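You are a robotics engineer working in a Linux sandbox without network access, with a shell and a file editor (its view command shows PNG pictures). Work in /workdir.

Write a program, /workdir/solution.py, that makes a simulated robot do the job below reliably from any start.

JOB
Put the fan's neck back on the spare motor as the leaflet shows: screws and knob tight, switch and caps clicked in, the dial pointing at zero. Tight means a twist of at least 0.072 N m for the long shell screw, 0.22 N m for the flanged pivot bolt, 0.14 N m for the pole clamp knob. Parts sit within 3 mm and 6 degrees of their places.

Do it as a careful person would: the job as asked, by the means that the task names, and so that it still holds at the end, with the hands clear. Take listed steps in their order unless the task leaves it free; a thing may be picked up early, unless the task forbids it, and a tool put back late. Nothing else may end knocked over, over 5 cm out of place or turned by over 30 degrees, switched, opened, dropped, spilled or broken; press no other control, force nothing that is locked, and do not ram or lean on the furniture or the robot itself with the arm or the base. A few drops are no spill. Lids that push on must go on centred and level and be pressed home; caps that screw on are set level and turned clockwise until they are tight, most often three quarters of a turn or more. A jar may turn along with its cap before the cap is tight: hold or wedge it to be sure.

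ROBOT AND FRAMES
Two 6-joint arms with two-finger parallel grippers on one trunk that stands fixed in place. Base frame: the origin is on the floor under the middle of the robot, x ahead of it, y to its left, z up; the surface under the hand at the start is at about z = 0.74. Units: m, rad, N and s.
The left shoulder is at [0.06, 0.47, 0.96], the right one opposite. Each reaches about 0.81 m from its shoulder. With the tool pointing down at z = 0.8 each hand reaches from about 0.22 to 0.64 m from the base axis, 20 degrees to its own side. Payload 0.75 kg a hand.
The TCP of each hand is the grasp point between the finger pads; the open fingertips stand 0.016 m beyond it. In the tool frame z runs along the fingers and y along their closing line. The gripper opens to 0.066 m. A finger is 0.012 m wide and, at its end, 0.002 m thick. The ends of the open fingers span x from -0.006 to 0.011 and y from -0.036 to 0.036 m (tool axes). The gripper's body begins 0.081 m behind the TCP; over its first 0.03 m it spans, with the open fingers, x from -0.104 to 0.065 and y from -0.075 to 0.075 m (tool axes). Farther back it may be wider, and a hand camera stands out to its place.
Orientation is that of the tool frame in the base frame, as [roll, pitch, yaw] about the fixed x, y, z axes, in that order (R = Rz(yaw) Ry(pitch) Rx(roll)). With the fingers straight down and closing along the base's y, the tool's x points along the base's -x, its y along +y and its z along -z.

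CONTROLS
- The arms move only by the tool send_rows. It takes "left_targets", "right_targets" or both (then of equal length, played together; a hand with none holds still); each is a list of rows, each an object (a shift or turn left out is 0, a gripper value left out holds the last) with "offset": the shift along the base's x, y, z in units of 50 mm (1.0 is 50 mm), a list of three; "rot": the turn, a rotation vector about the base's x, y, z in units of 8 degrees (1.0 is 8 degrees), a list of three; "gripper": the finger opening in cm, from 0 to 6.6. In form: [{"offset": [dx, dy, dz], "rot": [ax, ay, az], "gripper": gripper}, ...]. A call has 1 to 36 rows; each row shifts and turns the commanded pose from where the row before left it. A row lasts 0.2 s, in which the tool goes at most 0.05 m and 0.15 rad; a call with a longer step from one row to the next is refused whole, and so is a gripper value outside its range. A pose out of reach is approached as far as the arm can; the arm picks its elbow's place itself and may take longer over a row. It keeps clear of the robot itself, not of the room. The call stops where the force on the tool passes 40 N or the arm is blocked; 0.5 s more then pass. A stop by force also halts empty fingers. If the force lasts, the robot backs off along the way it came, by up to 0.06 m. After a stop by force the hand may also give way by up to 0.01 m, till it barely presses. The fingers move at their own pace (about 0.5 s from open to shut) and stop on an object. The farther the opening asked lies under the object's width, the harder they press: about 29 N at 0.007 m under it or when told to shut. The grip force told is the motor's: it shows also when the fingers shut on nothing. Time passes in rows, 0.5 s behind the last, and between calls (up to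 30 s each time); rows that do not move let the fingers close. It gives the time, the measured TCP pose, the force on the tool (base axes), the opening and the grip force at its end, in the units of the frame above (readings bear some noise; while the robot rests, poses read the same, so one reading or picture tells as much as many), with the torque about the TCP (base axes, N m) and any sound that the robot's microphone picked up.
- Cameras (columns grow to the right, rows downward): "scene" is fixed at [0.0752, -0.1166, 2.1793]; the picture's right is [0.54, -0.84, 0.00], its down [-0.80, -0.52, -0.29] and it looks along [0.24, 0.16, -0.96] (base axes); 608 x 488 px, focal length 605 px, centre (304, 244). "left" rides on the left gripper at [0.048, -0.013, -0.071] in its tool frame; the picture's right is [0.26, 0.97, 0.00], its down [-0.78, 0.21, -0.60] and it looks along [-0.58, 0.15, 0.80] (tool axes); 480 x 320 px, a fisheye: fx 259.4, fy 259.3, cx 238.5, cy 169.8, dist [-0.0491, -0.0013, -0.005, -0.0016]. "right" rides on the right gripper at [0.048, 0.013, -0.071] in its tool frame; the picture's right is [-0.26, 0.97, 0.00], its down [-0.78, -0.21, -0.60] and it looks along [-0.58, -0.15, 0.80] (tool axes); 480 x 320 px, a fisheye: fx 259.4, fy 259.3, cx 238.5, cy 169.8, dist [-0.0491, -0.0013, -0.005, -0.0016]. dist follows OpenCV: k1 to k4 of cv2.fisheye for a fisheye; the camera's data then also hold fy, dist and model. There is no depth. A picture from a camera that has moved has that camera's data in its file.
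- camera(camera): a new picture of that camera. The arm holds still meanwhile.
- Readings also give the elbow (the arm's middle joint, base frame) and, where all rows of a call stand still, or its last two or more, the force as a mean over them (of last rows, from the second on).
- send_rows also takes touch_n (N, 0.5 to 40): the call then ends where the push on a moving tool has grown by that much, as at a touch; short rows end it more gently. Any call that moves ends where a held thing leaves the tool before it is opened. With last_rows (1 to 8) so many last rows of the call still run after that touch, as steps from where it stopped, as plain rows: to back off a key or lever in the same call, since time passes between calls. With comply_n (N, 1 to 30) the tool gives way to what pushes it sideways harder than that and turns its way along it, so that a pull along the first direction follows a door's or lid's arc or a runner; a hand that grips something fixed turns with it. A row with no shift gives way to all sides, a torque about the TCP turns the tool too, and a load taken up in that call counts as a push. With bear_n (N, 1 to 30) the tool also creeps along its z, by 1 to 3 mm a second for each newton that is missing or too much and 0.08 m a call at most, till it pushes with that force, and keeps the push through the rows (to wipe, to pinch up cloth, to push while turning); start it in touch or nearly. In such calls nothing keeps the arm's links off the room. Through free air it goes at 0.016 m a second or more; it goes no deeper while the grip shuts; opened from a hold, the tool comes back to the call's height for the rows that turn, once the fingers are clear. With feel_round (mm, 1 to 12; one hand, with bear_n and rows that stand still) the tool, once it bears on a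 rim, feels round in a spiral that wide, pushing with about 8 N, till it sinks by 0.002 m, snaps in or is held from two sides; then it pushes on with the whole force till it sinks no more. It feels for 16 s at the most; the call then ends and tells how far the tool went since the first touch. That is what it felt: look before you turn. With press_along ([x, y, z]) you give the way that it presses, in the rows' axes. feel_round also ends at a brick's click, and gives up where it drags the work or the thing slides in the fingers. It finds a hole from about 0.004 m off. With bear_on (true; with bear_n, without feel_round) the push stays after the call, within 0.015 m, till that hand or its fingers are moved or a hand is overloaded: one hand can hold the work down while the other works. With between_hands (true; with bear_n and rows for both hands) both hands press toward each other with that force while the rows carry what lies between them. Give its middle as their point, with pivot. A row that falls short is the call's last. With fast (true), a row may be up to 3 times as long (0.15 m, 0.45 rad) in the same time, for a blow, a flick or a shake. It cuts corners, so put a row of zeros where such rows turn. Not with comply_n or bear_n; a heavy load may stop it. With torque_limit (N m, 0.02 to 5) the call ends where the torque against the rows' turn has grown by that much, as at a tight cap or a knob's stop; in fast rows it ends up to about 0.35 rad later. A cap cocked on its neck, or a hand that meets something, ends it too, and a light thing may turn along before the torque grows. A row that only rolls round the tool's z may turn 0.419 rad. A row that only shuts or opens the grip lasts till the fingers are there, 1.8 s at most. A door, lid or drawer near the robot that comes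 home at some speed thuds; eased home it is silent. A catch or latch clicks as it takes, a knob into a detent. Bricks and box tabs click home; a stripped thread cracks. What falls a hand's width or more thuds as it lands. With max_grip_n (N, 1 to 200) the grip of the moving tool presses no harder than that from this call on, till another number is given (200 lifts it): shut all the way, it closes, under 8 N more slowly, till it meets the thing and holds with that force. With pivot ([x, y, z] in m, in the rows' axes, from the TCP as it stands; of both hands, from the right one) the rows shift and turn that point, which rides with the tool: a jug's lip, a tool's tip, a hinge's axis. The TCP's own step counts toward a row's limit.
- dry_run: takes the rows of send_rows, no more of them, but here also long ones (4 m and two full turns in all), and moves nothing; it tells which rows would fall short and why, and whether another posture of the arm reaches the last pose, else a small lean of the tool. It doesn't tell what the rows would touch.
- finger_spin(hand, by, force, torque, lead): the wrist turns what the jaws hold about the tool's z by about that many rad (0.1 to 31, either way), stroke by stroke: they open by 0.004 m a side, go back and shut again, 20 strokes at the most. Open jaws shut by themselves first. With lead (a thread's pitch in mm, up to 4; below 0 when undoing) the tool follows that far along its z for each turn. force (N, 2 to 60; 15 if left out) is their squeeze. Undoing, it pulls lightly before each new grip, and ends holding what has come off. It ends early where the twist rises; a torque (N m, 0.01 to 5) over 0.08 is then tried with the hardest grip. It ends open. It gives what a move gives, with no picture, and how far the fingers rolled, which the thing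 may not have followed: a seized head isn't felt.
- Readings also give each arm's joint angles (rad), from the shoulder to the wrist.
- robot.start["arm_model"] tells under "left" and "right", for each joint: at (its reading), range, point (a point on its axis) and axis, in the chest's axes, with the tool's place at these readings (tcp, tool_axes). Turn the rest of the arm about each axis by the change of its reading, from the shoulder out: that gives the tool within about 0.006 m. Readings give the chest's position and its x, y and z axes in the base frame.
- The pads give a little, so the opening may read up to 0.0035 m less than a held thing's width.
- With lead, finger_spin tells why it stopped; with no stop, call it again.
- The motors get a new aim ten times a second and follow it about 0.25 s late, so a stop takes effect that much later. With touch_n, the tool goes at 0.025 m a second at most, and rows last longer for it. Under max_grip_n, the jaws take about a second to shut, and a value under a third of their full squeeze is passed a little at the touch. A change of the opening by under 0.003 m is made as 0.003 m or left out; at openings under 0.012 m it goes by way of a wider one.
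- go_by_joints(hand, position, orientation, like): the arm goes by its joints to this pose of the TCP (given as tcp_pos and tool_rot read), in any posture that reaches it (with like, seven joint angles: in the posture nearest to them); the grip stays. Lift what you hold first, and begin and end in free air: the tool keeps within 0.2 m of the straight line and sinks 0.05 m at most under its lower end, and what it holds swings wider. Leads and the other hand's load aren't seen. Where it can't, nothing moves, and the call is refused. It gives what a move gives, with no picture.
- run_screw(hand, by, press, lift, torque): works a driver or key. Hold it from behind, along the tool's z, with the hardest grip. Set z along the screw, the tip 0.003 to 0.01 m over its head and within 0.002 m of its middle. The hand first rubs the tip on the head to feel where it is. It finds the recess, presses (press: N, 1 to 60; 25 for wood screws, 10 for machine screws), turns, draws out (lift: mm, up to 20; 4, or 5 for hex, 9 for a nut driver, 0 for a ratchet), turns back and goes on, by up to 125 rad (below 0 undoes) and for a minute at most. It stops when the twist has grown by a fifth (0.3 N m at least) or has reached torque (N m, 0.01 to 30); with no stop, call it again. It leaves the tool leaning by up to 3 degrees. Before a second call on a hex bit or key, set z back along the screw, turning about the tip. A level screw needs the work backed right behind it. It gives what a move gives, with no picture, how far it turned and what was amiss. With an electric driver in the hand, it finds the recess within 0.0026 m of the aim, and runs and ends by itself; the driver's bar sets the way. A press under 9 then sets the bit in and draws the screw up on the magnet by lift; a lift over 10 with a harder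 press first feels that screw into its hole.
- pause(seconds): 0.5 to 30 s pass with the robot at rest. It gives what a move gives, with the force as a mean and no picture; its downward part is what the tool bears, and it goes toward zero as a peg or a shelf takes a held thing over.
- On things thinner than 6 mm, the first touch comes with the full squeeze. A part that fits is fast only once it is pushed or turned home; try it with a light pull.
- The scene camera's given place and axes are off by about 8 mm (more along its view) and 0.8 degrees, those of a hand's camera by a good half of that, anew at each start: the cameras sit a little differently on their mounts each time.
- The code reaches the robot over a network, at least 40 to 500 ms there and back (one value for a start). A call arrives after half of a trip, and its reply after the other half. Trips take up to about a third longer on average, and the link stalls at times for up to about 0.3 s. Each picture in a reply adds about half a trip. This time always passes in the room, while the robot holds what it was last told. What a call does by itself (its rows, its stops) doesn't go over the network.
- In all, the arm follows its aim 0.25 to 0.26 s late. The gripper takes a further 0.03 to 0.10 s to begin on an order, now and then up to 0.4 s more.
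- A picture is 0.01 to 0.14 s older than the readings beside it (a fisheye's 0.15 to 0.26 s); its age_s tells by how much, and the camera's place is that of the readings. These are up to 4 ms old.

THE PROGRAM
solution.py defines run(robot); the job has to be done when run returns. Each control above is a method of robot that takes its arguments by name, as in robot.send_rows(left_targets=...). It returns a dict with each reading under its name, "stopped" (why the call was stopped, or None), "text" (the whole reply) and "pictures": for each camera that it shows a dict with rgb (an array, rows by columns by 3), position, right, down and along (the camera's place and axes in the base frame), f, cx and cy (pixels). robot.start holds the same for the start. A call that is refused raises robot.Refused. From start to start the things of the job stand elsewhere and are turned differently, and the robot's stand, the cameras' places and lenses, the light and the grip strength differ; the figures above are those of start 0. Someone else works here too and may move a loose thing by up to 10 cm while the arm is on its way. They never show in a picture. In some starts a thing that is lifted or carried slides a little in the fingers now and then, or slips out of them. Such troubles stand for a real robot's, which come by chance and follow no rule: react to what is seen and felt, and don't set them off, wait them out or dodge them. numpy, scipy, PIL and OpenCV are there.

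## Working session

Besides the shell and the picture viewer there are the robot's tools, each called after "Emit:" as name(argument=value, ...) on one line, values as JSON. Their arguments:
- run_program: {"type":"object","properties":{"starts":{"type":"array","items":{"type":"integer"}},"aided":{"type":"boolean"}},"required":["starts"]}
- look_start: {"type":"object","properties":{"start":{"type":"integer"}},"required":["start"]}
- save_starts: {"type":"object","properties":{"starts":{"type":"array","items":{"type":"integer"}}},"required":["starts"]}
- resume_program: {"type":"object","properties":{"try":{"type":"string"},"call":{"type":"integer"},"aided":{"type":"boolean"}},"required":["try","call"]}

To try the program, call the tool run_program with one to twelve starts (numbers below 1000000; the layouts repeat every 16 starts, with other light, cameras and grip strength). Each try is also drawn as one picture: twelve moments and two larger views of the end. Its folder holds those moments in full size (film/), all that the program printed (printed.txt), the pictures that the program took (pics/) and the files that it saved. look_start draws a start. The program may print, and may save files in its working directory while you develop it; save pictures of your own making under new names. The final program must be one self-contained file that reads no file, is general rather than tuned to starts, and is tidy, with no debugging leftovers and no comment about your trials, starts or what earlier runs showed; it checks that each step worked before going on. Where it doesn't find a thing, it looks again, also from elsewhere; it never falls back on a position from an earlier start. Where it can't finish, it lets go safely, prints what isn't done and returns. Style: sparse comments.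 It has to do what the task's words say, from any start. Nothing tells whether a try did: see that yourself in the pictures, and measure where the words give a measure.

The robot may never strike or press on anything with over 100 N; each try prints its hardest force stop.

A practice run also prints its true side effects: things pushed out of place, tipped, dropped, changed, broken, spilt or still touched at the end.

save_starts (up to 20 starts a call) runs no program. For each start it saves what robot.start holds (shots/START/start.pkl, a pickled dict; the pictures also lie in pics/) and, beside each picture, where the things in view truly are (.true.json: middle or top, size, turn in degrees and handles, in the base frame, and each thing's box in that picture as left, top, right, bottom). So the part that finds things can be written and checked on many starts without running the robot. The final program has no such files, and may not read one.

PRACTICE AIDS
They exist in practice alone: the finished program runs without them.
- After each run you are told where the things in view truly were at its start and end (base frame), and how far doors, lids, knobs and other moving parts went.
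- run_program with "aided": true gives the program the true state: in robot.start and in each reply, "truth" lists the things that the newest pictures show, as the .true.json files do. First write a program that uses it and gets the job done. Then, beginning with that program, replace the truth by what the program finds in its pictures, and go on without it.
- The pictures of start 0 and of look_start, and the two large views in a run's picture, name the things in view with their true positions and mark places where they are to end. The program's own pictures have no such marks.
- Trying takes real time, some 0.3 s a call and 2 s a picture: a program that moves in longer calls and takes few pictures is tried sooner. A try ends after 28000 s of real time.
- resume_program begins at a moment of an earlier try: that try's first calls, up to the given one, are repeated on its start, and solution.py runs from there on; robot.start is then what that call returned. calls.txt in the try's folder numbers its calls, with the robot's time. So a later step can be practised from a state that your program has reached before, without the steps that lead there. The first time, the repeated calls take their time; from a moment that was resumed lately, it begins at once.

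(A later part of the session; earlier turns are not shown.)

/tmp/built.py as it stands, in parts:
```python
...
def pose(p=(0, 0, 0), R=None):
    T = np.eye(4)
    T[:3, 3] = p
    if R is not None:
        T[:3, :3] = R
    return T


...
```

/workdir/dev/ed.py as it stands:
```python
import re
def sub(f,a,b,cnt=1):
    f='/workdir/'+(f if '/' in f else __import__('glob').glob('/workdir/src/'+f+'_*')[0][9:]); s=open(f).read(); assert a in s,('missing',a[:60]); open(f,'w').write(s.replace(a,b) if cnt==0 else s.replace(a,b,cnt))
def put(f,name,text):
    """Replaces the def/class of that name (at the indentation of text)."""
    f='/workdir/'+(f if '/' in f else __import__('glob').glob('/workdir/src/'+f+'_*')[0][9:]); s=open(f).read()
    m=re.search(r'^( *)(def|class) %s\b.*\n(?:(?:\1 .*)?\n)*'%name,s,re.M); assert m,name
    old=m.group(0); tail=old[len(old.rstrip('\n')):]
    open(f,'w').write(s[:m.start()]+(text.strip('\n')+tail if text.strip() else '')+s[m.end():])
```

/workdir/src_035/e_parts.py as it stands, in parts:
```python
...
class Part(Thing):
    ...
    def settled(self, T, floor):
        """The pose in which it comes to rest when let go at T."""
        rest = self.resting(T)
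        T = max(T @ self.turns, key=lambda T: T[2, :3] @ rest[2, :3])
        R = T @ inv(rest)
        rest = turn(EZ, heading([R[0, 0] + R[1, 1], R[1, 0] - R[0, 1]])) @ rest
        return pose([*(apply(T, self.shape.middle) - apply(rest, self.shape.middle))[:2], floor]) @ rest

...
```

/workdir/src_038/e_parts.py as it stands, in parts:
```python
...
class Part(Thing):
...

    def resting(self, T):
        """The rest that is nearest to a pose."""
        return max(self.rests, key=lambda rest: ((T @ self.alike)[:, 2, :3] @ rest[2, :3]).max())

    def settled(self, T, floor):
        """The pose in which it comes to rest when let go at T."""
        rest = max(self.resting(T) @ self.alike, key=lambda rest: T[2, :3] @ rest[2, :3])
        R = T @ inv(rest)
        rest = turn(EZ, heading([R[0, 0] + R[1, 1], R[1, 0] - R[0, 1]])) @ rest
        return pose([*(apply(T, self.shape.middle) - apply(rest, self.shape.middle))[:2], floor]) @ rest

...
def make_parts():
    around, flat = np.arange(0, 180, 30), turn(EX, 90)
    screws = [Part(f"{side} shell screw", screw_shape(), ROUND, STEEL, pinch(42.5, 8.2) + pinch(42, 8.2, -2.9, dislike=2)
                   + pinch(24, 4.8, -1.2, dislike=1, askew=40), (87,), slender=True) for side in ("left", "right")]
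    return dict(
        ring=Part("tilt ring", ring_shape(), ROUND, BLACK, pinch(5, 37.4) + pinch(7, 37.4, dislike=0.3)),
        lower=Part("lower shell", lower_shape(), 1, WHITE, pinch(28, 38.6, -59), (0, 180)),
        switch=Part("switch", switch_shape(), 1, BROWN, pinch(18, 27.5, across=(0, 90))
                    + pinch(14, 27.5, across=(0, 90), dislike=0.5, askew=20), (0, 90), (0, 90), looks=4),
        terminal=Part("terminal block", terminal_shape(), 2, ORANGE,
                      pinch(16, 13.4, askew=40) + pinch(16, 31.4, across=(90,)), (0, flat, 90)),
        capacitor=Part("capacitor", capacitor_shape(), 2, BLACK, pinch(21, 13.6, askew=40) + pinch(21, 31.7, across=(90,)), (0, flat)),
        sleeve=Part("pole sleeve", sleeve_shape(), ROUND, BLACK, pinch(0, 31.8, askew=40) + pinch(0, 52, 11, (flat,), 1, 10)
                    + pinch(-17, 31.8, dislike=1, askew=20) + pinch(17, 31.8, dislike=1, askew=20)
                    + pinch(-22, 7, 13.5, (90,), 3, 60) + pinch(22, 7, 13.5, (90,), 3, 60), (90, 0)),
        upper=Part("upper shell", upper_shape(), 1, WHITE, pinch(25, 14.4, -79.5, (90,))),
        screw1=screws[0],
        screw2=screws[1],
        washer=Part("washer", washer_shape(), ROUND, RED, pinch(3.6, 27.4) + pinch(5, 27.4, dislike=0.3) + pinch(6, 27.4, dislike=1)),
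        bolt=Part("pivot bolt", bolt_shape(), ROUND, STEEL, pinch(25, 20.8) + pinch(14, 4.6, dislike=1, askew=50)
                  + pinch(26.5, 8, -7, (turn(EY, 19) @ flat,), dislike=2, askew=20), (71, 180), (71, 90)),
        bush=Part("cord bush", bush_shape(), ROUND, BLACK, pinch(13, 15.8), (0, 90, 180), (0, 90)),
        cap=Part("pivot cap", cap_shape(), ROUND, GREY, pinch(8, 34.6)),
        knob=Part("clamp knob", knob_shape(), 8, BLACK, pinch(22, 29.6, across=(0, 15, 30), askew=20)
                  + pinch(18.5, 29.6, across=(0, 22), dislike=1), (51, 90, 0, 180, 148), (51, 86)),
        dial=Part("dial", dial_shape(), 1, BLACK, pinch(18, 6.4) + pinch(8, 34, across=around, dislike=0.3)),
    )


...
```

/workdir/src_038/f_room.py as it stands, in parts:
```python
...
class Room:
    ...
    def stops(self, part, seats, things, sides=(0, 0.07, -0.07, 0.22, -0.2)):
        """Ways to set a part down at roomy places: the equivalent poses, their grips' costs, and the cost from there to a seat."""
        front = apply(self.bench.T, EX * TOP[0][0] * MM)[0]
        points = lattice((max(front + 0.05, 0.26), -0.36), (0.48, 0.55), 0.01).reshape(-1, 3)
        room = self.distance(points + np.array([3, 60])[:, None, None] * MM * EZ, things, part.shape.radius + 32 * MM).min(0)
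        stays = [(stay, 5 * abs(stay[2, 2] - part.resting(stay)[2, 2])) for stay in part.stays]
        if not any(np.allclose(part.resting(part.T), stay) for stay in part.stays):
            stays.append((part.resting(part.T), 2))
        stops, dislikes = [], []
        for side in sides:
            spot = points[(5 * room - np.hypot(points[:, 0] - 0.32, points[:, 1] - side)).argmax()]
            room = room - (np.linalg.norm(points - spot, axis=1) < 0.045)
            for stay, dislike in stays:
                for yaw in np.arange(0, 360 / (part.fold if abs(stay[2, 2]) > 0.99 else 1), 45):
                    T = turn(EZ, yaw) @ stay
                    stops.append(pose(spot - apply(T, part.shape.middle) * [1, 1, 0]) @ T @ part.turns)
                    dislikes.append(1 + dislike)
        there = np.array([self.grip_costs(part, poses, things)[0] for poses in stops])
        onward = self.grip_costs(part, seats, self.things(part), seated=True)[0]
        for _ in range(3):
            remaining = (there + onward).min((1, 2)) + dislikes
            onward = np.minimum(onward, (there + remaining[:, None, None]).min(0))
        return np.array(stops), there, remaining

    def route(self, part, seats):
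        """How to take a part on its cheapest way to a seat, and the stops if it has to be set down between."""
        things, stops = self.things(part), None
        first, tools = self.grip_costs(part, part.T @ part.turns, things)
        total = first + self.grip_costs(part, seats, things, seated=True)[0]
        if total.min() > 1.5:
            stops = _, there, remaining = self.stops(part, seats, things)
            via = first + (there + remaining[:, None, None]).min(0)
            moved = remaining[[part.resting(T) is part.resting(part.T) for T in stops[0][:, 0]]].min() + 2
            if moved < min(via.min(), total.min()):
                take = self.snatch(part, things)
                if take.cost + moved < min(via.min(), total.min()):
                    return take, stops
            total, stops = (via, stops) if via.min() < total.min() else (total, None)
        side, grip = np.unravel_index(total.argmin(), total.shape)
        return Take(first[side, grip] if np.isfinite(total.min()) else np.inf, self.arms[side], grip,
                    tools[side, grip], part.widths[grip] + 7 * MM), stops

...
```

Emit:
run_program(starts=[128,129,131,133,135,136,138,139,140,141,142,143], aided=true)

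```text
start 128: the program ran to its end; ended at 1296 s after 990 calls; force stops 0; side effects: neck switch is still touched; picture: runs/038_start128/film.png
truly, at the start (base frame, m): toothed tilt ring middle [0.457, -0.153, 0.744], turned -11.0 degrees; lower neck shell middle [0.422, 0.265, 0.757], turned -178.0 degrees; black capacitor middle [0.443, -0.033, 0.755], turned 148.0 degrees; orange terminal block middle [0.651, -0.177, 0.752], turned 129.0 degrees; black pole sleeve middle [0.282, 0.139, 0.756], turned 0.0 degrees; upper neck shell middle [0.369, 0.482, 0.758], turned 23.0 degrees; red fibre washer middle [0.305, -0.096, 0.742], turned -71.0 degrees; rotary speed switch middle [0.507, 0.049, 0.754], turned -71.0 degrees; long shell screw middle [0.555, -0.042, 0.766], turned -90.0 degrees; long shell screw middle [0.555, -0.07, 0.766], turned -90.0 degrees; flanged pivot bolt middle [0.441, 0.069, 0.747], turned 49.0 degrees; grey pivot cap middle [0.361, -0.179, 0.747], turned -90.0 degrees; pointer dial middle [0.364, -0.094, 0.751], turned -29.0 degrees; rubber cord bush middle [0.26, -0.222, 0.749], turned -77.0 degrees; pole clamp knob middle [0.555, -0.134, 0.769], turned -90.0 degrees; yellow cross screwdriver middle [0.519, -0.225, 0.848], turned 83.0 degrees
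truly, at the end (base frame, m): toothed tilt ring middle [0.51, 0.13, 0.802], turned 97.0 degrees; lower neck shell middle [0.429, 0.131, 0.803], turned -90.0 degrees; black capacitor middle [0.443, -0.033, 0.755], turned 148.0 degrees; orange terminal block middle [0.651, -0.177, 0.752], turned 129.0 degrees; black pole sleeve middle [0.282, 0.139, 0.756], turned 0.0 degrees; upper neck shell middle [0.369, 0.482, 0.758], turned 23.0 degrees; red fibre washer middle [0.305, -0.096, 0.742], turned -71.0 degrees; rotary speed switch middle [0.281, 0.015, 0.763], turned -148.0 degrees; long shell screw middle [0.555, -0.042, 0.766], turned -90.0 degrees; long shell screw middle [0.555, -0.07, 0.766], turned -90.0 degrees; flanged pivot bolt middle [0.321, 0.302, 0.747], turned 122.0 degrees; grey pivot cap middle [0.361, -0.179, 0.747], turned -90.0 degrees; pointer dial middle [0.364, -0.094, 0.751], turned -29.0 degrees; rubber cord bush middle [0.26, -0.222, 0.749], turned -77.0 degrees; pole clamp knob middle [0.555, -0.134, 0.769], turned -90.0 degrees; new propeller middle [0.368, -0.616, 0.757], turned -40.0 degrees
et('mark',s.n)>CFG.get('calls',260): raise SystemExit('limit')
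                                                                                             ^^^^^^^^^^^^^^^^^^^^^^^^^
SystemExit: limit

start 129: the program ran to its end; ended at 2361 s after 1561 calls; force stops 0; side effects: none; picture: runs/038_start129/film.png
truly, at the start (base frame, m): toothed tilt ring middle [0.448, -0.105, 0.744], turned -165.0 degrees; lower neck shell middle [0.401, 0.296, 0.757], turned -85.0 degrees; black capacitor middle [0.558, 0.041, 0.755], turned 132.0 degrees; orange terminal block middle [0.471, 0.212, 0.752], turned 23.0 degrees; black pole sleeve middle [0.307, 0.102, 0.756], turned -17.0 degrees; upper neck shell middle [0.347, 0.461, 0.758], turned 145.0 degrees; red fibre washer middle [0.292, -0.098, 0.742], turned -89.0 degrees; rotary speed switch middle [0.479, -0.04, 0.771], turned -48.0 degrees; long shell screw middle [0.555, -0.07, 0.766], turned -90.0 degrees; flanged pivot bolt middle [0.35, -0.188, 0.747], turned -29.0 degrees; grey pivot cap middle [0.451, -0.181, 0.747], turned 91.0 degrees; pointer dial middle [0.366, -0.121, 0.751], turned -176.0 degrees; rubber cord bush middle [0.457, 0.024, 0.749], turned -122.0 degrees; pole clamp knob middle [0.592, -0.212, 0.753], turned -6.0 degrees; yellow cross screwdriver middle [0.519, -0.225, 0.848], turned 83.0 degrees; leaflet middle [0.663, 0.468, 0.873], turned -89.0 degrees
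truly, at the end (base frame, m): toothed tilt ring middle [0.51, 0.131, 0.802], turned -89.0 degrees; lower neck shell middle [0.429, 0.131, 0.803], turned -91.0 degrees; upper neck shell middle [0.409, 0.132, 0.834], turned -91.0 degrees; long shell screw middle [0.439, 0.166, 0.827], turned -79.0 degrees; grey pivot cap middle [0.51, 0.13, 0.823], turned 166.0 degrees; pointer dial middle [0.438, 0.131, 0.858], turned -92.0 degrees; rubber cord bush middle [0.467, 0.13, 0.856], turned -113.0 degrees; pole clamp knob middle [0.358, 0.133, 0.85], turned -46.0 degrees; new propeller middle [0.368, -0.616, 0.757], turned -40.0 degrees; yellow cross screwdriver middle [0.519, -0.226, 0.848], turned 84.0 degrees; leaflet middle [0.663, 0.468, 0.873], turned -89.0 degrees

start 131: the program ran to its end; ended at 1071 s after 975 calls; force stops 0; side effects: neck switch is still touched; picture: runs/038_start131/film.png
truly, at the start (base frame, m): toothed tilt ring middle [0.46, -0.199, 0.744], turned -86.0 degrees; lower neck shell middle [0.344, 0.428, 0.757], turned 116.0 degrees; black capacitor middle [0.279, 0.221, 0.755], turned -24.0 degrees; orange terminal block middle [0.409, 0.213, 0.752], turned -40.0 degrees; black pole sleeve middle [0.391, 0.043, 0.756], turned -176.0 degrees; upper neck shell middle [0.313, 0.626, 0.758], turned 71.0 degrees; red fibre washer middle [0.23, 0.034, 0.742], turned -117.0 degrees; rotary speed switch middle [0.426, 0.125, 0.754], turned 141.0 degrees; long shell screw middle [0.505, 0.108, 0.766], turned -90.0 degrees; long shell screw middle [0.505, 0.08, 0.766], turned -90.0 degrees; flanged pivot bolt middle [0.525, -0.015, 0.747], turned -140.0 degrees; grey pivot cap middle [0.384, -0.057, 0.747],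 turned -66.0 degrees; pointer dial middle [0.46, 0.033, 0.751], turned -77.0 degrees; rubber cord bush middle [0.297, 0.071, 0.749], turned 103.0 degrees; pole clamp knob middle [0.587, 0.036, 0.753], turned -15.0 degrees; yellow cross screwdriver middle [0.469, -0.075, 0.848], turned 83.0 degrees
truly, at the end (base frame, m): toothed tilt ring middle [0.46, 0.28, 0.802], turned 4.0 degrees; lower neck shell middle [0.38, 0.282, 0.803], turned -91.0 degrees; black capacitor middle [0.279, 0.221, 0.755], turned -24.0 degrees; orange terminal block middle [0.409, 0.213, 0.752], turned -40.0 degrees; black pole sleeve middle [0.391, 0.043, 0.756], turned -176.0 degrees; upper neck shell middle [0.313, 0.626, 0.758], turned 71.0 degrees; red fibre washer middle [0.23, 0.034, 0.742], turned -117.0 degrees; rotary speed switch middle [0.39, 0.297, 0.822], turned -61.0 degrees; long shell screw middle [0.505, 0.108, 0.766], turned -90.0 degrees; long shell screw middle [0.505, 0.08, 0.766], turned -90.0 degrees; flanged pivot bolt middle [0.525, -0.015, 0.747], turned -140.0 degrees; grey pivot cap middle [0.384, -0.057, 0.747], turned -66.0 degrees; pointer dial middle [0.46, 0.033, 0.751], turned -77.0 degrees; rubber cord bush middle [0.297, 0.071, 0.749], turned 103.0 degrees; pole clamp knob middle [0.587, 0.036, 0.753], turned -15.0 degrees; black guard pin middle [0.341, -0.66, 0.876], turned -90.0 degrees
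et('mark',s.n)>CFG.get('calls',260): raise SystemExit('limit')
                                                                                             ^^^^^^^^^^^^^^^^^^^^^^^^^
SystemExit: limit

start 133: the program ran to its end; ended at 3550 s after 1814 calls; force stops 0; side effects: none; picture: runs/038_start133/film.png
truly, at the start (base frame, m): toothed tilt ring middle [0.304, -0.081, 0.744], turned 172.0 degrees; lower neck shell middle [0.396, 0.304, 0.757], turned -92.0 degrees; black capacitor middle [0.427, -0.305, 0.755], turned 100.0 degrees; orange terminal block middle [0.515, 0.048, 0.752], turned 177.0 degrees; black pole sleeve middle [0.31, 0.212, 0.756], turned 105.0 degrees; upper neck shell middle [0.43, 0.453, 0.758], turned 58.0 degrees; red fibre washer middle [0.322, -0.14, 0.747], turned -113.0 degrees; rotary speed switch middle [0.474, -0.046, 0.754], turned 62.0 degrees; flanged pivot bolt middle [0.376, 0.124, 0.757], turned -104.0 degrees; grey pivot cap middle [0.399, -0.1, 0.747], turned -168.0 degrees; pointer dial middle [0.435, -0.234, 0.751], turned -80.0 degrees; rubber cord bush middle [0.483, -0.139, 0.749], turned -112.0 degrees; pole clamp knob middle [0.632, -0.196, 0.753], turned 147.0 degrees; yellow cross screwdriver middle [0.519, -0.225, 0.848], turned 83.0 degrees
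truly, at the end (base frame, m): toothed tilt ring middle [0.511, 0.13, 0.802], turned -142.0 degrees; lower neck shell middle [0.429, 0.132, 0.803], turned -91.0 degrees; upper neck shell middle [0.408, 0.131, 0.834], turned -91.0 degrees; red fibre washer middle [0.509, 0.13, 0.818], turned -45.0 degrees; rotary speed switch middle [0.438, 0.131, 0.827], turned -91.0 degrees; long shell screw middle [0.438, 0.166, 0.827], turned 76.0 degrees; long shell screw middle [0.437, 0.096, 0.827], turned -21.0 degrees; flanged pivot bolt middle [0.376, 0.124, 0.757], turned -104.0 degrees; grey pivot cap middle [0.399, -0.1, 0.747], turned -168.0 degrees; pointer dial middle [0.435, -0.234, 0.751], turned -80.0 degrees; rubber cord bush middle [0.483, -0.139, 0.749], turned -112.0 degrees; pole clamp knob middle [0.632, -0.196, 0.753], turned 147.0 degrees; leaflet middle [0.76, 0.458, 0.873], turned -85.0 degrees; new propeller middle [0.368, -0.616, 0.757], turned -40.0 degrees; yellow cross screwdriver middle [0.522, -0.226, 0.848], turned 109.0 degrees; black guard pin middle [0.392, -0.81, 0.876], turned -90.0 degrees
et('mark',s.n)>CFG.get('calls',260): raise SystemExit('limit')
                                                                                             ^^^^^^^^^^^^^^^^^^^^^^^^^
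SystemExit: limit

start 135: the program ran to its end; ended at 1046 s after 951 calls; force stops 0; side effects: none; picture: runs/038_start135/film.png
truly, at the start (base frame, m): toothed tilt ring middle [0.298, 0.03, 0.744], turned -64.0 degrees; lower neck shell middle [0.412, 0.389, 0.757], turned 90.0 degrees; black capacitor middle [0.454, -0.03, 0.755], turned -50.0 degrees; orange terminal block middle [0.441, 0.087, 0.752], turned 76.0 degrees; black pole sleeve middle [0.396, 0.021, 0.756], turned 86.0 degrees; upper neck shell middle [0.439, 0.626, 0.758], turned -145.0 degrees; red fibre washer middle [0.271, -0.096, 0.742], turned -62.0 degrees; rotary speed switch middle [0.518, 0.112, 0.754], turned 90.0 degrees; long shell screw middle [0.555, 0.058, 0.766], turned -90.0 degrees; long shell screw middle [0.555, 0.03, 0.766], turned -90.0 degrees; flanged pivot bolt middle [0.408, 0.101, 0.755], turned -7.0 degrees; grey pivot cap middle [0.361, -0.043, 0.747], turned -80.0 degrees; pointer dial middle [0.458, -0.167, 0.751], turned 1.0 degrees; rubber cord bush middle [0.289, 0.131, 0.749], turned -165.0 degrees; pole clamp knob middle [0.644, -0.033, 0.753], turned 115.0 degrees; yellow cross screwdriver middle [0.519, -0.125, 0.848], turned 83.0 degrees
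truly, at the end (base frame, m): toothed tilt ring middle [0.51, 0.231, 0.802], turned -3.0 degrees; lower neck shell middle [0.429, 0.229, 0.803], turned -89.0 degrees; black capacitor middle [0.454, -0.03, 0.755], turned -50.0 degrees; orange terminal block middle [0.441, 0.087, 0.752], turned 76.0 degrees; black pole sleeve middle [0.396, 0.021, 0.756], turned 86.0 degrees; upper neck shell middle [0.439, 0.626, 0.758], turned -145.0 degrees; red fibre washer middle [0.271, -0.096, 0.742], turned -62.0 degrees; rotary speed switch middle [0.307, 0.023, 0.754], turned 47.0 degrees; long shell screw middle [0.555, 0.058, 0.766], turned -90.0 degrees; long shell screw middle [0.555, 0.03, 0.766], turned -90.0 degrees; flanged pivot bolt middle [0.408, 0.101, 0.755], turned -7.0 degrees; grey pivot cap middle [0.361, -0.043, 0.747], turned -80.0 degrees; pointer dial middle [0.458, -0.167, 0.751], turned 1.0 degrees; rubber cord bush middle [0.289, 0.131, 0.749], turned -165.0 degrees; pole clamp knob middle [0.644, -0.033, 0.753], turned 115.0 degrees; yellow cross screwdriver middle [0.519, -0.125, 0.848], turned 83.0 degrees
et('mark',s.n)>CFG.get('calls',260): raise SystemExit('limit')
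                                                                                             ^^^^^^^^^^^^^^^^^^^^^^^^^
SystemExit: limit

start 136: the program ran to its end; ended at 3107 s after 2139 calls; force stops 0; side effects: none; picture: runs/038_start136/film.png
truly, at the start (base frame, m): toothed tilt ring middle [0.298, -0.193, 0.744], turned -39.0 degrees; lower neck shell middle [0.359, 0.344, 0.757], turned 55.0 degrees; black capacitor middle [0.509, 0.315, 0.755], turned -6.0 degrees; orange terminal block middle [0.44, -0.035, 0.752], turned 152.0 degrees; black pole sleeve middle [0.622, 0.04, 0.756], turned 44.0 degrees; upper neck shell middle [0.349, 0.564, 0.758], turned 127.0 degrees; red fibre washer middle [0.266, -0.04, 0.742], turned -85.0 degrees; rotary speed switch middle [0.474, 0.119, 0.754], turned 52.0 degrees; long shell screw middle [0.555, 0.058, 0.766], turned -90.0 degrees; long shell screw middle [0.555, 0.03, 0.766], turned -90.0 degrees; flanged pivot bolt middle [0.317, -0.027, 0.747], turned 148.0 degrees; grey pivot cap middle [0.38, 0.023, 0.747], turned -152.0 degrees; pointer dial middle [0.531, -0.202, 0.751], turned -5.0 degrees; rubber cord bush middle [0.308, 0.013, 0.749], turned -105.0 degrees; pole clamp knob middle [0.497, -0.057, 0.753], turned 174.0 degrees; yellow cross screwdriver middle [0.519, -0.125, 0.848], turned 83.0 degrees
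truly, at the end (base frame, m): toothed tilt ring middle [0.51, 0.23, 0.802], turned 6.0 degrees; lower neck shell middle [0.429, 0.231, 0.803], turned -91.0 degrees; black pole sleeve middle [0.364, 0.232, 0.816], turned -91.0 degrees; upper neck shell middle [0.409, 0.232, 0.834], turned -91.0 degrees; long shell screw middle [0.439, 0.266, 0.827], turned -59.0 degrees; long shell screw middle [0.437, 0.196, 0.827], turned -153.0 degrees; grey pivot cap middle [0.51, 0.23, 0.823], turned -90.0 degrees; pointer dial middle [0.437, 0.231, 0.858], turned -93.0 degrees; rubber cord bush middle [0.467, 0.23, 0.856], turned -80.0 degrees; pole clamp knob middle [0.358, 0.233, 0.85], turned 123.0 degrees; new propeller middle [0.368, -0.516, 0.757], turned -40.0 degrees; cracked propeller middle [0.458, -0.829, 0.874], turned -70.0 degrees; small rear guard middle [0.465, -0.82, 0.855], turned -90.0 degrees; small guard nut middle [0.455, -0.82, 0.842], turned -90.0 degrees; yellow cross screwdriver middle [0.519, -0.126, 0.848], turned 88.0 degrees; leaflet middle [0.674, 0.61, 0.873], turned -96.0 degrees
FAILED dial the dial doesn't go into its place

start 138: the program ran to its end; ended at 2122 s after 1596 calls; force stops 0; side effects: none; picture: runs/038_start138/film.png
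truly, at the start (base frame, m): toothed tilt ring middle [0.445, -0.339, 0.744], turned 69.0 degrees; lower neck shell middle [0.355, 0.249, 0.757], turned 26.0 degrees; black capacitor middle [0.615, -0.196, 0.755], turned 129.0 degrees; orange terminal block middle [0.478, -0.075, 0.752], turned 114.0 degrees; black pole sleeve middle [0.635, -0.059, 0.756], turned 90.0 degrees; upper neck shell middle [0.431, 0.461, 0.758], turned 110.0 degrees; red fibre washer middle [0.267, -0.186, 0.742], turned -80.0 degrees; rotary speed switch middle [0.467, -0.017, 0.754], turned -23.0 degrees; flanged pivot bolt middle [0.324, -0.081, 0.747], turned 3.0 degrees; grey pivot cap middle [0.323, -0.328, 0.747], turned 98.0 degrees; pointer dial middle [0.467, -0.172, 0.751], turned -6.0 degrees; rubber cord bush middle [0.417, -0.097, 0.749], turned -174.0 degrees; pole clamp knob middle [0.596, -0.257, 0.753], turned 165.0 degrees; yellow cross screwdriver middle [0.519, -0.275, 0.848], turned 83.0 degrees; new propeller middle [0.368, -0.666, 0.757], turned -40.0 degrees
truly, at the end (base frame, m): toothed tilt ring middle [0.51, 0.079, 0.802], turned -31.0 degrees; lower neck shell middle [0.429, 0.079, 0.803], turned -90.0 degrees; upper neck shell middle [0.409, 0.08, 0.834], turned -90.0 degrees; long shell screw middle [0.438, 0.114, 0.827], turned -42.0 degrees; grey pivot cap middle [0.51, 0.08, 0.823], turned -160.0 degrees; pointer dial middle [0.438, 0.079, 0.858], turned -90.0 degrees; rubber cord bush middle [0.468, 0.079, 0.856], turned -135.0 degrees; pole clamp knob middle [0.358, 0.08, 0.85], turned 64.0 degrees; new propeller middle [0.368, -0.666, 0.757], turned -40.0 degrees; yellow cross screwdriver middle [0.522, -0.276, 0.848], turned 109.0 degrees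; leaflet middle [0.674, 0.445, 0.873], turned -82.0 degrees

start 139: the program ran to its end; ended at 2147 s after 1466 calls; force stops 0; side effects: none; picture: runs/038_start139/film.png
truly, at the start (base frame, m): toothed tilt ring middle [0.48, -0.148, 0.744], turned 77.0 degrees; lower neck shell middle [0.579, 0.463, 0.757], turned 180.0 degrees; black capacitor middle [0.44, 0.468, 0.755], turned -3.0 degrees; orange terminal block middle [0.471, 0.213, 0.752], turned -41.0 degrees; black pole sleeve middle [0.334, -0.083, 0.756], turned 46.0 degrees; upper neck shell middle [0.424, 0.646, 0.758], turned 12.0 degrees; red fibre washer middle [0.352, -0.013, 0.742], turned -76.0 degrees; rotary speed switch middle [0.478, 0.143, 0.754], turned 128.0 degrees; flanged pivot bolt middle [0.305, 0.044, 0.747], turned 63.0 degrees; grey pivot cap middle [0.276, 0.044, 0.747], turned -110.0 degrees; pointer dial middle [0.473, 0.058, 0.751], turned 1.0 degrees; rubber cord bush middle [0.347, 0.178, 0.755], turned -87.0 degrees; pole clamp knob middle [0.467, -0.021, 0.753], turned -137.0 degrees; yellow cross screwdriver middle [0.519, -0.075, 0.848], turned 83.0 degrees
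truly, at the end (base frame, m): toothed tilt ring middle [0.511, 0.28, 0.802], turned -180.0 degrees; lower neck shell middle [0.429, 0.28, 0.803], turned -90.0 degrees; upper neck shell middle [0.408, 0.28, 0.834], turned -90.0 degrees; rotary speed switch middle [0.438, 0.28, 0.827], turned -91.0 degrees; long shell screw middle [0.438, 0.315, 0.827], turned -107.0 degrees; grey pivot cap middle [0.51, 0.28, 0.823], turned -54.0 degrees; pointer dial middle [0.438, 0.28, 0.858], turned -90.0 degrees; rubber cord bush middle [0.466, 0.28, 0.856], turned -76.0 degrees; pole clamp knob middle [0.357, 0.281, 0.85], turned -150.0 degrees; black guard pin middle [0.391, -0.66, 0.876], turned -90.0 degrees; new propeller middle [0.368, -0.466, 0.757], turned -40.0 degrees; cracked propeller middle [0.458, -0.779, 0.874], turned -70.0 degrees; small rear guard middle [0.465, -0.77, 0.855], turned -90.0 degrees; small guard nut middle [0.455, -0.77, 0.842], turned -90.0 degrees; black guard pin middle [0.582, -0.77, 0.876], turned -90.0 degrees; black guard pin middle [0.392, -0.88, 0.876], turned -90.0 degrees

start 140: the program ran to its end; ended at 1729 s after 1272 calls; force stops 1, the hardest at 40 N; side effects: neck switch is still touched; picture: runs/038_start140/film.png
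truly, at the start (base frame, m): toothed tilt ring middle [0.296, -0.024, 0.744], turned 44.0 degrees; lower neck shell middle [0.416, 0.333, 0.757], turned -118.0 degrees; black capacitor middle [0.49, -0.031, 0.755], turned -98.0 degrees; orange terminal block middle [0.303, 0.2, 0.752], turned 54.0 degrees; black pole sleeve middle [0.628, 0.032, 0.756], turned -171.0 degrees; upper neck shell middle [0.361, 0.579, 0.758], turned -83.0 degrees; red fibre washer middle [0.38, -0.013, 0.742], turned -93.0 degrees; rotary speed switch middle [0.498, 0.118, 0.754], turned 153.0 degrees; flanged pivot bolt middle [0.321, 0.035, 0.749], turned -100.0 degrees; grey pivot cap middle [0.442, -0.158, 0.747], turned -41.0 degrees; pointer dial middle [0.404, -0.072, 0.751], turned -119.0 degrees; rubber cord bush middle [0.403, -0.266, 0.749], turned -106.0 degrees; pole clamp knob middle [0.638, -0.11, 0.753], turned -64.0 degrees; yellow cross screwdriver middle [0.519, -0.175, 0.848], turned 83.0 degrees
truly, at the end (base frame, m): toothed tilt ring middle [0.51, 0.18, 0.802], turned 104.0 degrees; lower neck shell middle [0.43, 0.181, 0.803], turned -91.0 degrees; black capacitor middle [0.49, -0.031, 0.755], turned -98.0 degrees; orange terminal block middle [0.303, 0.2, 0.752], turned 54.0 degrees; black pole sleeve middle [0.301, 0.298, 0.766], turned 130.0 degrees; upper neck shell middle [0.361, 0.579, 0.758], turned -83.0 degrees; red fibre washer middle [0.38, -0.013, 0.742], turned -93.0 degrees; rotary speed switch middle [0.44, 0.198, 0.824], turned 127.0 degrees; flanged pivot bolt middle [0.321, 0.035, 0.749], turned -100.0 degrees; grey pivot cap middle [0.442, -0.158, 0.747], turned -41.0 degrees; pointer dial middle [0.404, -0.072, 0.751], turned -119.0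 degrees; rubber cord bush middle [0.403, -0.266, 0.749], turned -106.0 degrees; pole clamp knob middle [0.638, -0.11, 0.753], turned -64.0 degrees; new propeller middle [0.368, -0.566, 0.757], turned -40.0 degrees; black guard pin middle [0.391, -0.76, 0.876], turned -90.0 degrees; yellow cross screwdriver middle [0.519, -0.175, 0.848], turned 83.0 degrees
et('mark',s.n)>CFG.get('calls',260): raise SystemExit('limit')
                                                                                             ^^^^^^^^^^^^^^^^^^^^^^^^^
SystemExit: limit

start 141: the program ran to its end; ended at 2177 s after 1407 calls; force stops 0; side effects: none; picture: runs/038_start141/film.png
truly, at the start (base frame, m): toothed tilt ring middle [0.695, -0.307, 0.744], turned -5.0 degrees; lower neck shell middle [0.494, 0.167, 0.757], turned -82.0 degrees; black capacitor middle [0.384, -0.395, 0.755], turned 152.0 degrees; orange terminal block middle [0.328, 0.12, 0.752], turned 139.0 degrees; black pole sleeve middle [0.663, -0.205, 0.756], turned -48.0 degrees; upper neck shell middle [0.404, 0.382, 0.758], turned 144.0 degrees; red fibre washer middle [0.334, -0.329, 0.742], turned -103.0 degrees; rotary speed switch middle [0.484, -0.085, 0.754], turned -2.0 degrees; flanged pivot bolt middle [0.66, -0.267, 0.747], turned -81.0 degrees; grey pivot cap middle [0.385, -0.244, 0.747], turned 70.0 degrees; pointer dial middle [0.5, -0.264, 0.751], turned 38.0 degrees; rubber cord bush middle [0.521, -0.136, 0.749], turned 126.0 degrees; pole clamp knob middle [0.482, -0.19, 0.753], turned 154.0 degrees; yellow cross screwdriver middle [0.519, -0.325, 0.848], turned 83.0 degrees
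truly, at the end (base frame, m): toothed tilt ring middle [0.509, 0.031, 0.802], turned -20.0 degrees; lower neck shell middle [0.429, 0.03, 0.803], turned -90.0 degrees; upper neck shell middle [0.408, 0.03, 0.834], turned -90.0 degrees; rotary speed switch middle [0.438, 0.03, 0.827], turned -90.0 degrees; long shell screw middle [0.438, 0.065, 0.827], turned -51.0 degrees; long shell screw middle [0.438, -0.005, 0.827], turned -101.0 degrees; grey pivot cap middle [0.51, 0.03, 0.823], turned -169.0 degrees; pointer dial middle [0.438, 0.03, 0.858], turned -90.0 degrees; rubber cord bush middle [0.467, 0.029, 0.856], turned 170.0 degrees; pole clamp knob middle [0.358, 0.03, 0.85], turned 179.0 degrees; yellow cross screwdriver middle [0.522, -0.326, 0.848], turned 104.0 degrees; new propeller middle [0.368, -0.716, 0.757], turned -40.0 degrees

start 142: the program ran to its end; ended at 2471 s after 1629 calls; force stops 0; side effects: none; picture: runs/038_start142/film.png
truly, at the start (base frame, m): toothed tilt ring middle [0.347, -0.323, 0.744], turned 141.0 degrees; lower neck shell middle [0.423, 0.301, 0.757], turned 161.0 degrees; black capacitor middle [0.568, 0.01, 0.755], turned 92.0 degrees; orange terminal block middle [0.289, 0.163, 0.752], turned 127.0 degrees; black pole sleeve middle [0.448, -0.384, 0.756], turned 113.0 degrees; upper neck shell middle [0.472, 0.559, 0.758], turned -120.0 degrees; red fibre washer middle [0.443, -0.14, 0.742], turned -83.0 degrees; rotary speed switch middle [0.473, 0.048, 0.754], turned -173.0 degrees; long shell screw middle [0.555, -0.042, 0.766], turned -90.0 degrees; long shell screw middle [0.555, -0.07, 0.766], turned -90.0 degrees; flanged pivot bolt middle [0.405, -0.259, 0.747], turned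 -166.0 degrees; grey pivot cap middle [0.268, -0.076, 0.747], turned -19.0 degrees; pointer dial middle [0.424, -0.085, 0.751], turned -84.0 degrees; rubber cord bush middle [0.519, 0.004, 0.749], turned 130.0 degrees; pole clamp knob middle [0.65, -0.16, 0.753], turned 57.0 degrees; yellow cross screwdriver middle [0.519, -0.225, 0.848], turned 83.0 degrees
truly, at the end (base frame, m): toothed tilt ring middle [0.51, 0.13, 0.802], turned -121.0 degrees; lower neck shell middle [0.429, 0.131, 0.803], turned -91.0 degrees; black pole sleeve middle [0.365, 0.133, 0.816], turned -91.0 degrees; upper neck shell middle [0.409, 0.132, 0.834], turned -91.0 degrees; long shell screw middle [0.439, 0.166, 0.827], turned 54.0 degrees; grey pivot cap middle [0.51, 0.13, 0.823], turned 42.0 degrees; pointer dial middle [0.438, 0.131, 0.858], turned -91.0 degrees; rubber cord bush middle [0.467, 0.131, 0.856], turned 176.0 degrees; pole clamp knob middle [0.358, 0.133, 0.85], turned 135.0 degrees; new propeller middle [0.368, -0.616, 0.757], turned -40.0 degrees; yellow cross screwdriver middle [0.52, -0.226, 0.848], turned 91.0 degrees; black guard pin middle [0.392, -0.81, 0.876], turned -90.0 degrees

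start 143: the program ran to its end; ended at 1806 s after 1410 calls; force stops 0; side effects: none; picture: runs/038_start143/film.png
truly, at the start (base frame, m): toothed tilt ring middle [0.386, -0.28, 0.744], turned -112.0 degrees; lower neck shell middle [0.445, 0.368, 0.757], turned -53.0 degrees; black capacitor middle [0.381, 0.058, 0.755], turned 163.0 degrees; orange terminal block middle [0.383, -0.027, 0.752], turned 95.0 degrees; black pole sleeve middle [0.26, 0.284, 0.756], turned -175.0 degrees; upper neck shell middle [0.329, 0.558, 0.758], turned 104.0 degrees; red fibre washer middle [0.307, -0.085, 0.742], turned -62.0 degrees; rotary speed switch middle [0.451, 0.046, 0.754], turned -146.0 degrees; flanged pivot bolt middle [0.542, -0.093, 0.747], turned 16.0 degrees; grey pivot cap middle [0.367, -0.108, 0.747], turned 79.0 degrees; pointer dial middle [0.428, -0.107, 0.751], turned -122.0 degrees; rubber cord bush middle [0.29, 0.116, 0.749], turned -1.0 degrees; pole clamp knob middle [0.531, -0.16, 0.753], turned 46.0 degrees; yellow cross screwdriver middle [0.469, -0.175, 0.848], turned 83.0 degrees
truly, at the end (base frame, m): toothed tilt ring middle [0.46, 0.179, 0.802], turned -68.0 degrees; lower neck shell middle [0.379, 0.181, 0.803], turned -91.0 degrees; upper neck shell middle [0.359, 0.181, 0.834], turned -90.0 degrees; long shell screw middle [0.388, 0.216, 0.827], turned 27.0 degrees; grey pivot cap middle [0.46, 0.18, 0.823], turned 139.0 degrees; pointer dial middle [0.388, 0.181, 0.858], turned -90.0 degrees; rubber cord bush middle [0.417, 0.18, 0.856], turned 15.0 degrees; pole clamp knob middle [0.308, 0.181, 0.85], turned 0.0 degrees; new propeller middle [0.318, -0.566, 0.757], turned -40.0 degrees; black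 guard pin middle [0.341, -0.76, 0.876], turned -90.0 degrees; yellow cross screwdriver middle [0.471, -0.176, 0.848], turned 100.0 degrees; cracked propeller middle [0.408, -0.879, 0.874], turned -70.0 degrees; small rear guard middle [0.415, -0.87, 0.855], turned -90.0 degrees; small guard nut middle [0.405, -0.87, 0.842], turned -90.0 degrees
```

```bash
cd /workdir/dev; W=165 ./L 038_start131 "STEP switch" "STEP terminal" | grep -v "refine lower shell n [0-9]* score 0.[3-9]" | head -40
```

```text
174 302s STEP switch real 417 cpu 37
174 302s route switch 0.21 left via tilt 1 slope 0 w 28 open 35
177 312s refine switch n 235 score 0.43 moved 0.3,-0.5,0.0 0.4,0.5,-0.5 est-true 0.9,-0.0,-0.2 tilt 90/90 yaw -98/141.0
184 320s gripped 1.0,-1.7,-1.2 rot -0.0,-0.3,0.1 F 0.2,-0.3,3.1 w 27.0 z 25.5
186 321s grasp switch n 243 score 0.39 moved -0.1,0.2,-0.4 0.2,1.3,0.2 est-true 1.1,-0.2,-0.5 tilt 89/90 yaw -25/15.0
198 339s refine switch n 246 score 0.45 moved 6.5,0.4,0.0 0.0,0.0,0.3 est-true -16.8,0.2,16.8 tilt 0/90 yaw -180/-1.0
198 339s route switch 0.02 left direct tilt 0 slope -0 w 28 open 34
201 345s refine switch n 229 score 0.32 moved 0.4,-0.3,-0.3 0.7,0.3,0.6 est-true -16.4,-0.1,16.5 tilt 1/90 yaw -179/-1.0
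207 352s gripped 0.1,-0.4,0.8 rot -0.2,-0.2,-0.0 F -4.3,4.4,5.6 w 30.0 z 31.5
209 354s grasp switch n 267 score 0.34 moved 3.1,1.2,3.0 -1.5,13.8,0.3 est-true -12.2,0.4,20.4 tilt 14/105 yaw -179/-1.0
212 360s grasp switch n 269 score 0.31 moved -0.1,-0.1,0.2 0.2,-0.1,-0.2 est-true -0.5,-17.4,17.2 tilt 1/90 yaw -89/62.0
218 366s inserted 3.5,-1.8,12.9 rot -0.4,-1.0,0.2 F 0.7,-0.9,9.2 w 29.5 z 96.8
220 367s grasp switch n 266 score 0.27 moved -0.1,-0.6,-0.9 2.3,-0.2,0.0 est-true -0.3,-17.5,16.3 tilt 3/88 yaw -90/-81.0
225 372s inserted 2.6,-1.8,13.5 rot -0.6,-0.7,0.6 F -2.8,2.0,10.4 w 28.8 z 97.9
227 373s grasp switch n 262 score 0.28 moved 0.1,-0.4,-0.6 1.8,0.1,0.0 est-true -0.1,-17.7,16.4 tilt 2/88 yaw -90/-73.0
237 382s inserted 2.9,-1.6,13.0 rot -0.5,-0.9,0.4 F -4.5,0.8,8.9 w 28.5 z 98.7
239 383s grasp switch n 262 score 0.28 moved -0.0,-0.0,-0.2 0.5,0.1,0.2 est-true -0.7,-17.3,16.4 tilt 1/89 yaw -90/-80.0
243 388s inserted 3.4,-1.7,12.9 rot -0.3,-1.2,-0.0 F -3.5,3.3,8.8 w 28.0 z 98.6
245 388s grasp switch n 259 score 0.33 moved 0.1,-0.3,-0.6 1.8,0.2,-0.1 est-true 0.3,-17.3,16.9 tilt 2/88 yaw -89/-57.0
256 399s inserted 1.9,-1.1,12.9 rot -0.5,-1.2,-0.3 F -3.7,2.4,10.1 w 28.0 z 99.2
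258 400s grasp switch n 261 score 0.34 moved 0.0,-0.0,-0.2 0.5,0.0,-0.0 est-true -0.1,-17.6,15.9 tilt 1/89 yaw -90/-59.0
262 404s inserted 4.5,-2.6,12.7 rot -0.7,-1.3,-0.1 F -1.0,0.3,13.3 w 27.5 z 99.3
264 405s grasp switch n 261 score 0.27 moved 0.2,-0.1,-0.8 0.8,0.5,-0.6 est-true 0.6,-17.0,16.4 tilt 1/87 yaw -91/-61.0
270 411s inserted 2.6,-1.8,12.6 rot -0.8,-1.1,0.6 F -6.2,3.8,11.6 w 27.2 z 100.0
272 412s grasp switch n 260 score 0.36 moved -0.1,-0.2,0.2 1.0,0.0,0.5 est-true 0.5,-18.5,17.0 tilt 1/88 yaw -89/-66.0
282 421s inserted 2.7,-1.7,11.9 rot 0.1,-1.3,-0.8 F -1.6,0.4,12.0 w 27.2 z 99.5
284 422s grasp switch n 259 score 0.31 moved 0.0,0.1,-0.1 -0.0,0.0,-0.2 est-true -0.0,-16.6,17.4 tilt 0/88 yaw -90/-62.0
289 427s inserted 2.6,-0.9,11.6 rot 0.1,-1.2,-0.1 F -4.5,2.8,11.9 w 27.2 z 99.7
291 428s grasp switch n 259 score 0.32 moved -0.0,-0.1,-0.0 -0.1,-0.1,-0.1 est-true 0.4,-17.3,16.5 tilt 0/88 yaw -91/-65.0
298 435s inserted 2.5,-1.9,12.1 rot -0.7,-0.5,-0.0 F -0.2,-1.5,13.7 w 27.0 z 99.9
300 435s grasp switch n 259 score 0.34 moved -0.2,-0.2,0.5 0.4,1.7,0.1 est-true -0.3,-17.5,17.0 tilt 2/87 yaw -90/-64.0
307 442s inserted 2.1,-0.6,12.0 rot -0.1,-1.0,-0.1 F -6.6,5.1,11.7 w 27.0 z 99.2
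309 443s grasp switch n 262 score 0.25 moved 0.2,0.1,-0.6 0.2,-1.5,-0.3 est-true -0.5,-17.3,16.6 tilt 2/88 yaw -91/-106.0
313 448s inserted 2.6,-1.2,11.4 rot 0.5,-1.3,-0.1 F -4.2,1.3,11.5 w 27.0 z 99.8
324 463s refine switch n 246 score 0.31 moved -3.8,-0.9,0.0 0.0,0.0,2.3 est-true -11.8,-12.0,16.8 tilt 0/90 yaw -133/47.0
324 463s route switch 0.00 left direct tilt 0 slope 0 w 28 open 34
327 465s refine switch n 228 score 0.36 moved 0.2,0.5,0.1 0.6,0.4,0.5 est-true -11.6,-11.5,16.8 tilt 1/90 yaw -132/47.0
331 470s gripped 1.0,-1.8,0.5 rot -0.4,-0.2,0.2 F -9.2,9.3,3.1 w 29.3 z 31.6
333 471s grasp switch n 267 score 0.36 moved 2.3,1.0,1.7 -8.0,7.1,0.4 est-true -8.4,-9.9,20.1 tilt 11/101 yaw -132/45.0
336 476s grasp switch n 266 score 0.34 moved -0.6,-0.1,0.3 0.1,-1.1,-0.0 est-true -0.5,-17.4,17.6 tilt 1/91 yaw -90/102.0
```

```bash
cd /workdir/dev; export OMP_NUM_THREADS=1 OPENBLAS_NUM_THREADS=1; grep -n "resting(" ../src/*; cat > /tmp/e.py <<'EOF'
from ed import *
put('e','resting','''
    def resting(self, T):
        """The rest that is nearest to a pose."""
        return max(np.concatenate([rest @ self.alike for rest in self.rests]), key=lambda rest: T[2, :3] @ rest[2, :3])

    def same_side_up(self, A, B):
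        return ((self.resting(A) @ self.turns)[:, 2, :3] @ self.resting(B)[2, :3]).max() > 0.999
''')
sub('e','''        rest = max(self.resting(T) @ self.alike, key=lambda rest: T[2, :3] @ rest[2, :3])
''','''        rest = self.resting(T)
''')
sub('e','(0, 90), (0, 90), looks=4','(0, 90), (0, -90), looks=4')
sub('f','np.allclose(part.resting(part.T), stay)','part.same_side_up(part.T, stay)')
sub('f','part.resting(T) is part.resting(part.T)','part.same_side_up(part.T, T)')
EOF
PYTHONPATH=.:$PYTHONPATH python /tmp/e.py; cat t3.py; for s in 128 129 135 136 138 139 140 141 142 143; do echo $s; W=120 ./L 038_start$s "STEP switch" "STEP terminal" | grep "route\|TROUBLE\|REVERSED\|TEXT" | head -8; done
```

```text
../src/e_parts.py:67:    def resting(self, T):
../src/e_parts.py:73:        rest = max(self.resting(T) @ self.alike, key=lambda rest: T[2, :3] @ rest[2, :3])
../src/f_room.py:140:        stays = [(stay, 5 * abs(stay[2, 2] - part.resting(stay)[2, 2])) for stay in part.stays]
../src/f_room.py:141:        if not any(np.allclose(part.resting(part.T), stay) for stay in part.stays):
../src/f_room.py:142:            stays.append((part.resting(part.T), 2))
../src/f_room.py:167:            moved = remaining[[part.resting(T) is part.resting(part.T) for T in stops[0][:, 0]]].min() + 2
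import lib
from lib import *
tl=lambda T:round(angle(T[:3,2],-EZ))
def leg(room,p,take,stops,seats):
    arm=take.arm; grasp=inv(take.tool)@p.T; sl=round(np.degrees(np.arcsin(abs(take.tool[2,1])))); ex=take.opening-p.widths[take.grip]-.007
    txt='%s%d'%(arm.side[0].upper(),tl(take.tool))+('[s%d+%d]'%(sl,ex*1e3) if ex>.001 else '')+'*'*int(p.dislikes[take.grip]>.4)
    arm.q=room.parked(arm)
    try: room.way(arm,arm.joints(room.hover(arm,take.tool,take.opening,.03)),take.opening)
    except Trouble: txt+='NOWAY'
    poses,rem=(seats[None],np.zeros(1)) if stops is None else (stops[0],stops[2])
    tools=poses@inv(grasp); c=room.effort(arm,lifted(np.concatenate(tools),.002),take.opening-.003,room.things(p),32).reshape(len(poses),-1)+np.minimum(rem,30)[:,None]
    if not np.isfinite(c.min()): raise Trouble(txt+'nodown')
    i=np.unravel_index(c.argmin(),c.shape); p.T=poses[i]; rest=p.resting(p.T)
    if stops is not None and abs(rest[2,2]-p.T[2,2])>.01: p.T=pose([*p.T[:2,3],TABLE])@turn(EZ,heading(p.T[:3,2]))@rest
    return txt+'/%d'%tl(tools[i])
for s in map(int,sys.argv[1:]):
    d,truth=shot(s); room=Job(Stub(d)); fill(room,truth); room.driver.T=room.bench.T@DRIVER_HOLE; out=[]; t0=time.time()
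    for k,T in pickle.load(open(f'found/found{s+32}.pkl','rb')).items():
        if T is not None and 'screw' not in k: room.parts[k].T=T
    for k,seat in SEATS.items():
        if k=='lower':
            L=room.bench.T@seat.T; ghost=[(room.parts['lower'].shape,L),(room.parts['upper'].shape,L@SEATS['upper'].T)]; fixed=room.things(*room.parts.values())
            for kk,p in room.parts.items():
                if kk in('ring','lower','screw1','screw2') or room.distance(apply(p.T,p.points),ghost,.13).min()>=.13: continue
                a,b=room.snatch(p,fixed).cost,room.snatch(p,fixed+ghost[:1+(list(SEATS).index(kk)>6)]).cost
                if b>a+1.5:
                    take=room.snatch(p,room.things(p)); out.append('EARLY %s %.1f %.1f %.1f '%(kk,a,b,take.cost))
                    if take.arm: out[-1]+=leg(room,p,take,room.stops(p,L[None],room.things(p)+ghost,(.3,.38,-.25)),None)
        p=room.parts[k]; S=(room.parts[seat.base] if seat.base else room.bench).T@seat.T; txt=k[:4]+':'; worst=0
        try:
            for i in range(5):
                seats=lifted(S,seat.drop)@p.turns
                take,stops=room.route(p,seats); worst=max(worst,take.cost)
                if not np.isfinite(take.cost): raise Trouble('')
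                txt+=leg(room,p,take,stops,seats)
                if stops is None: break
        except Trouble as e: txt+=str(e)+'!!!'; worst=99
        p.T=S
        if worst>float(os.environ.get('W',4)) or '[' in txt or 'NOWAY' in txt: out.append(txt+'(%.0f)'%worst)
    print(s,*out,'%.1fs'%(time.time()-t0),flush=True)
128
189 369s route switch 1.63 left via tilt 15 slope 11 w 28 open 38
213 410s route switch 0.13 left direct tilt 0 slope -0 w 28 open 34
357 586s route switch 0.02 left direct tilt 0 slope 0 w 28 open 34
437 673s TROUBLE something is in the hand's way
450 692s route switch 0.04 left direct tilt 0 slope 0 w 28 open 34
595 856s route switch 0.01 left direct tilt 0 slope 0 w 28 open 34
760 1036s route switch 0.04 left direct tilt 0 slope -0 w 28 open 34
875 1166s route switch 0.00 left direct tilt 0 slope 0 w 28 open 34
129
180 351s route switch 0.82 left direct tilt 22 slope 0 w 28 open 34
212 390s TEXT heard: snap
135
150 254s route switch 0.36 left via tilt 8 slope 1 w 28 open 35
175 288s route switch 0.05 left direct tilt 0 slope -0 w 28 open 34
261 372s TROUBLE something is in the hand's way
274 389s route switch 0.00 left direct tilt 0 slope 0 w 28 open 34
419 528s route switch 0.00 left direct tilt 0 slope 0 w 28 open 34
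575 676s route switch 0.00 left direct tilt 0 slope 0 w 28 open 34
667 767s route switch 0.03 left direct tilt 1 slope 0 w 28 open 34
813 907s route switch 0.01 left direct tilt 0 slope 0 w 28 open 34
136
164 304s route switch 0.26 left via tilt 1 slope 0 w 28 open 35
190 341s TROUBLE the switch doesn't lie as it was set down
204 373s route switch 0.29 left via tilt 2 slope 0 w 28 open 35
240 426s TROUBLE the switch doesn't lie as it was set down
252 449s route switch 0.07 left direct tilt 0 slope 0 w 28 open 34
301 512s TEXT heard: snap
138
184 309s route switch 0.87 right via tilt 6 slope 6 w 28 open 36
216 358s TROUBLE the switch doesn't lie as it was set down
230 383s route switch 0.07 left direct tilt 7 slope 0 w 28 open 34
259 417s TEXT heard: snap
139
161 291s route switch 2.16 left direct tilt 38 slope 0 w 28 open 34
190 332s TEXT heard: snap
140
471 966s route switch 1.29 left direct tilt 0 slope 0 w 28 open 34
619 1112s route switch 0.00 left direct tilt 0 slope 0 w 28 open 34
739 1229s route switch 0.05 left direct tilt 0 slope -0 w 28 open 34
873 1355s route switch 0.05 left direct tilt 0 slope 0 w 28 open 34
1014 1489s route switch 0.06 left direct tilt 0 slope 0 w 28 open 34
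1146 1614s route switch 0.07 left direct tilt 0 slope -0 w 28 open 34
141
148 286s route switch 0.24 right via tilt 2 slope 0 w 28 open 35
186 342s TROUBLE the switch doesn't lie as it was set down
201 381s route switch 0.21 left direct tilt 7 slope -0 w 28 open 34
231 424s TEXT heard: snap
142
180 329s route switch 1.61 left via tilt 22 slope 8 w 28 open 37
203 364s TROUBLE the switch doesn't lie as it was set down
215 385s route switch 0.09 left direct tilt 0 slope 0 w 28 open 34
245 429s TEXT heard: snap
143
193 315s route switch 2.27 left direct tilt 45 slope -0 w 28 open 34
220 350s TEXT heard: snap
```

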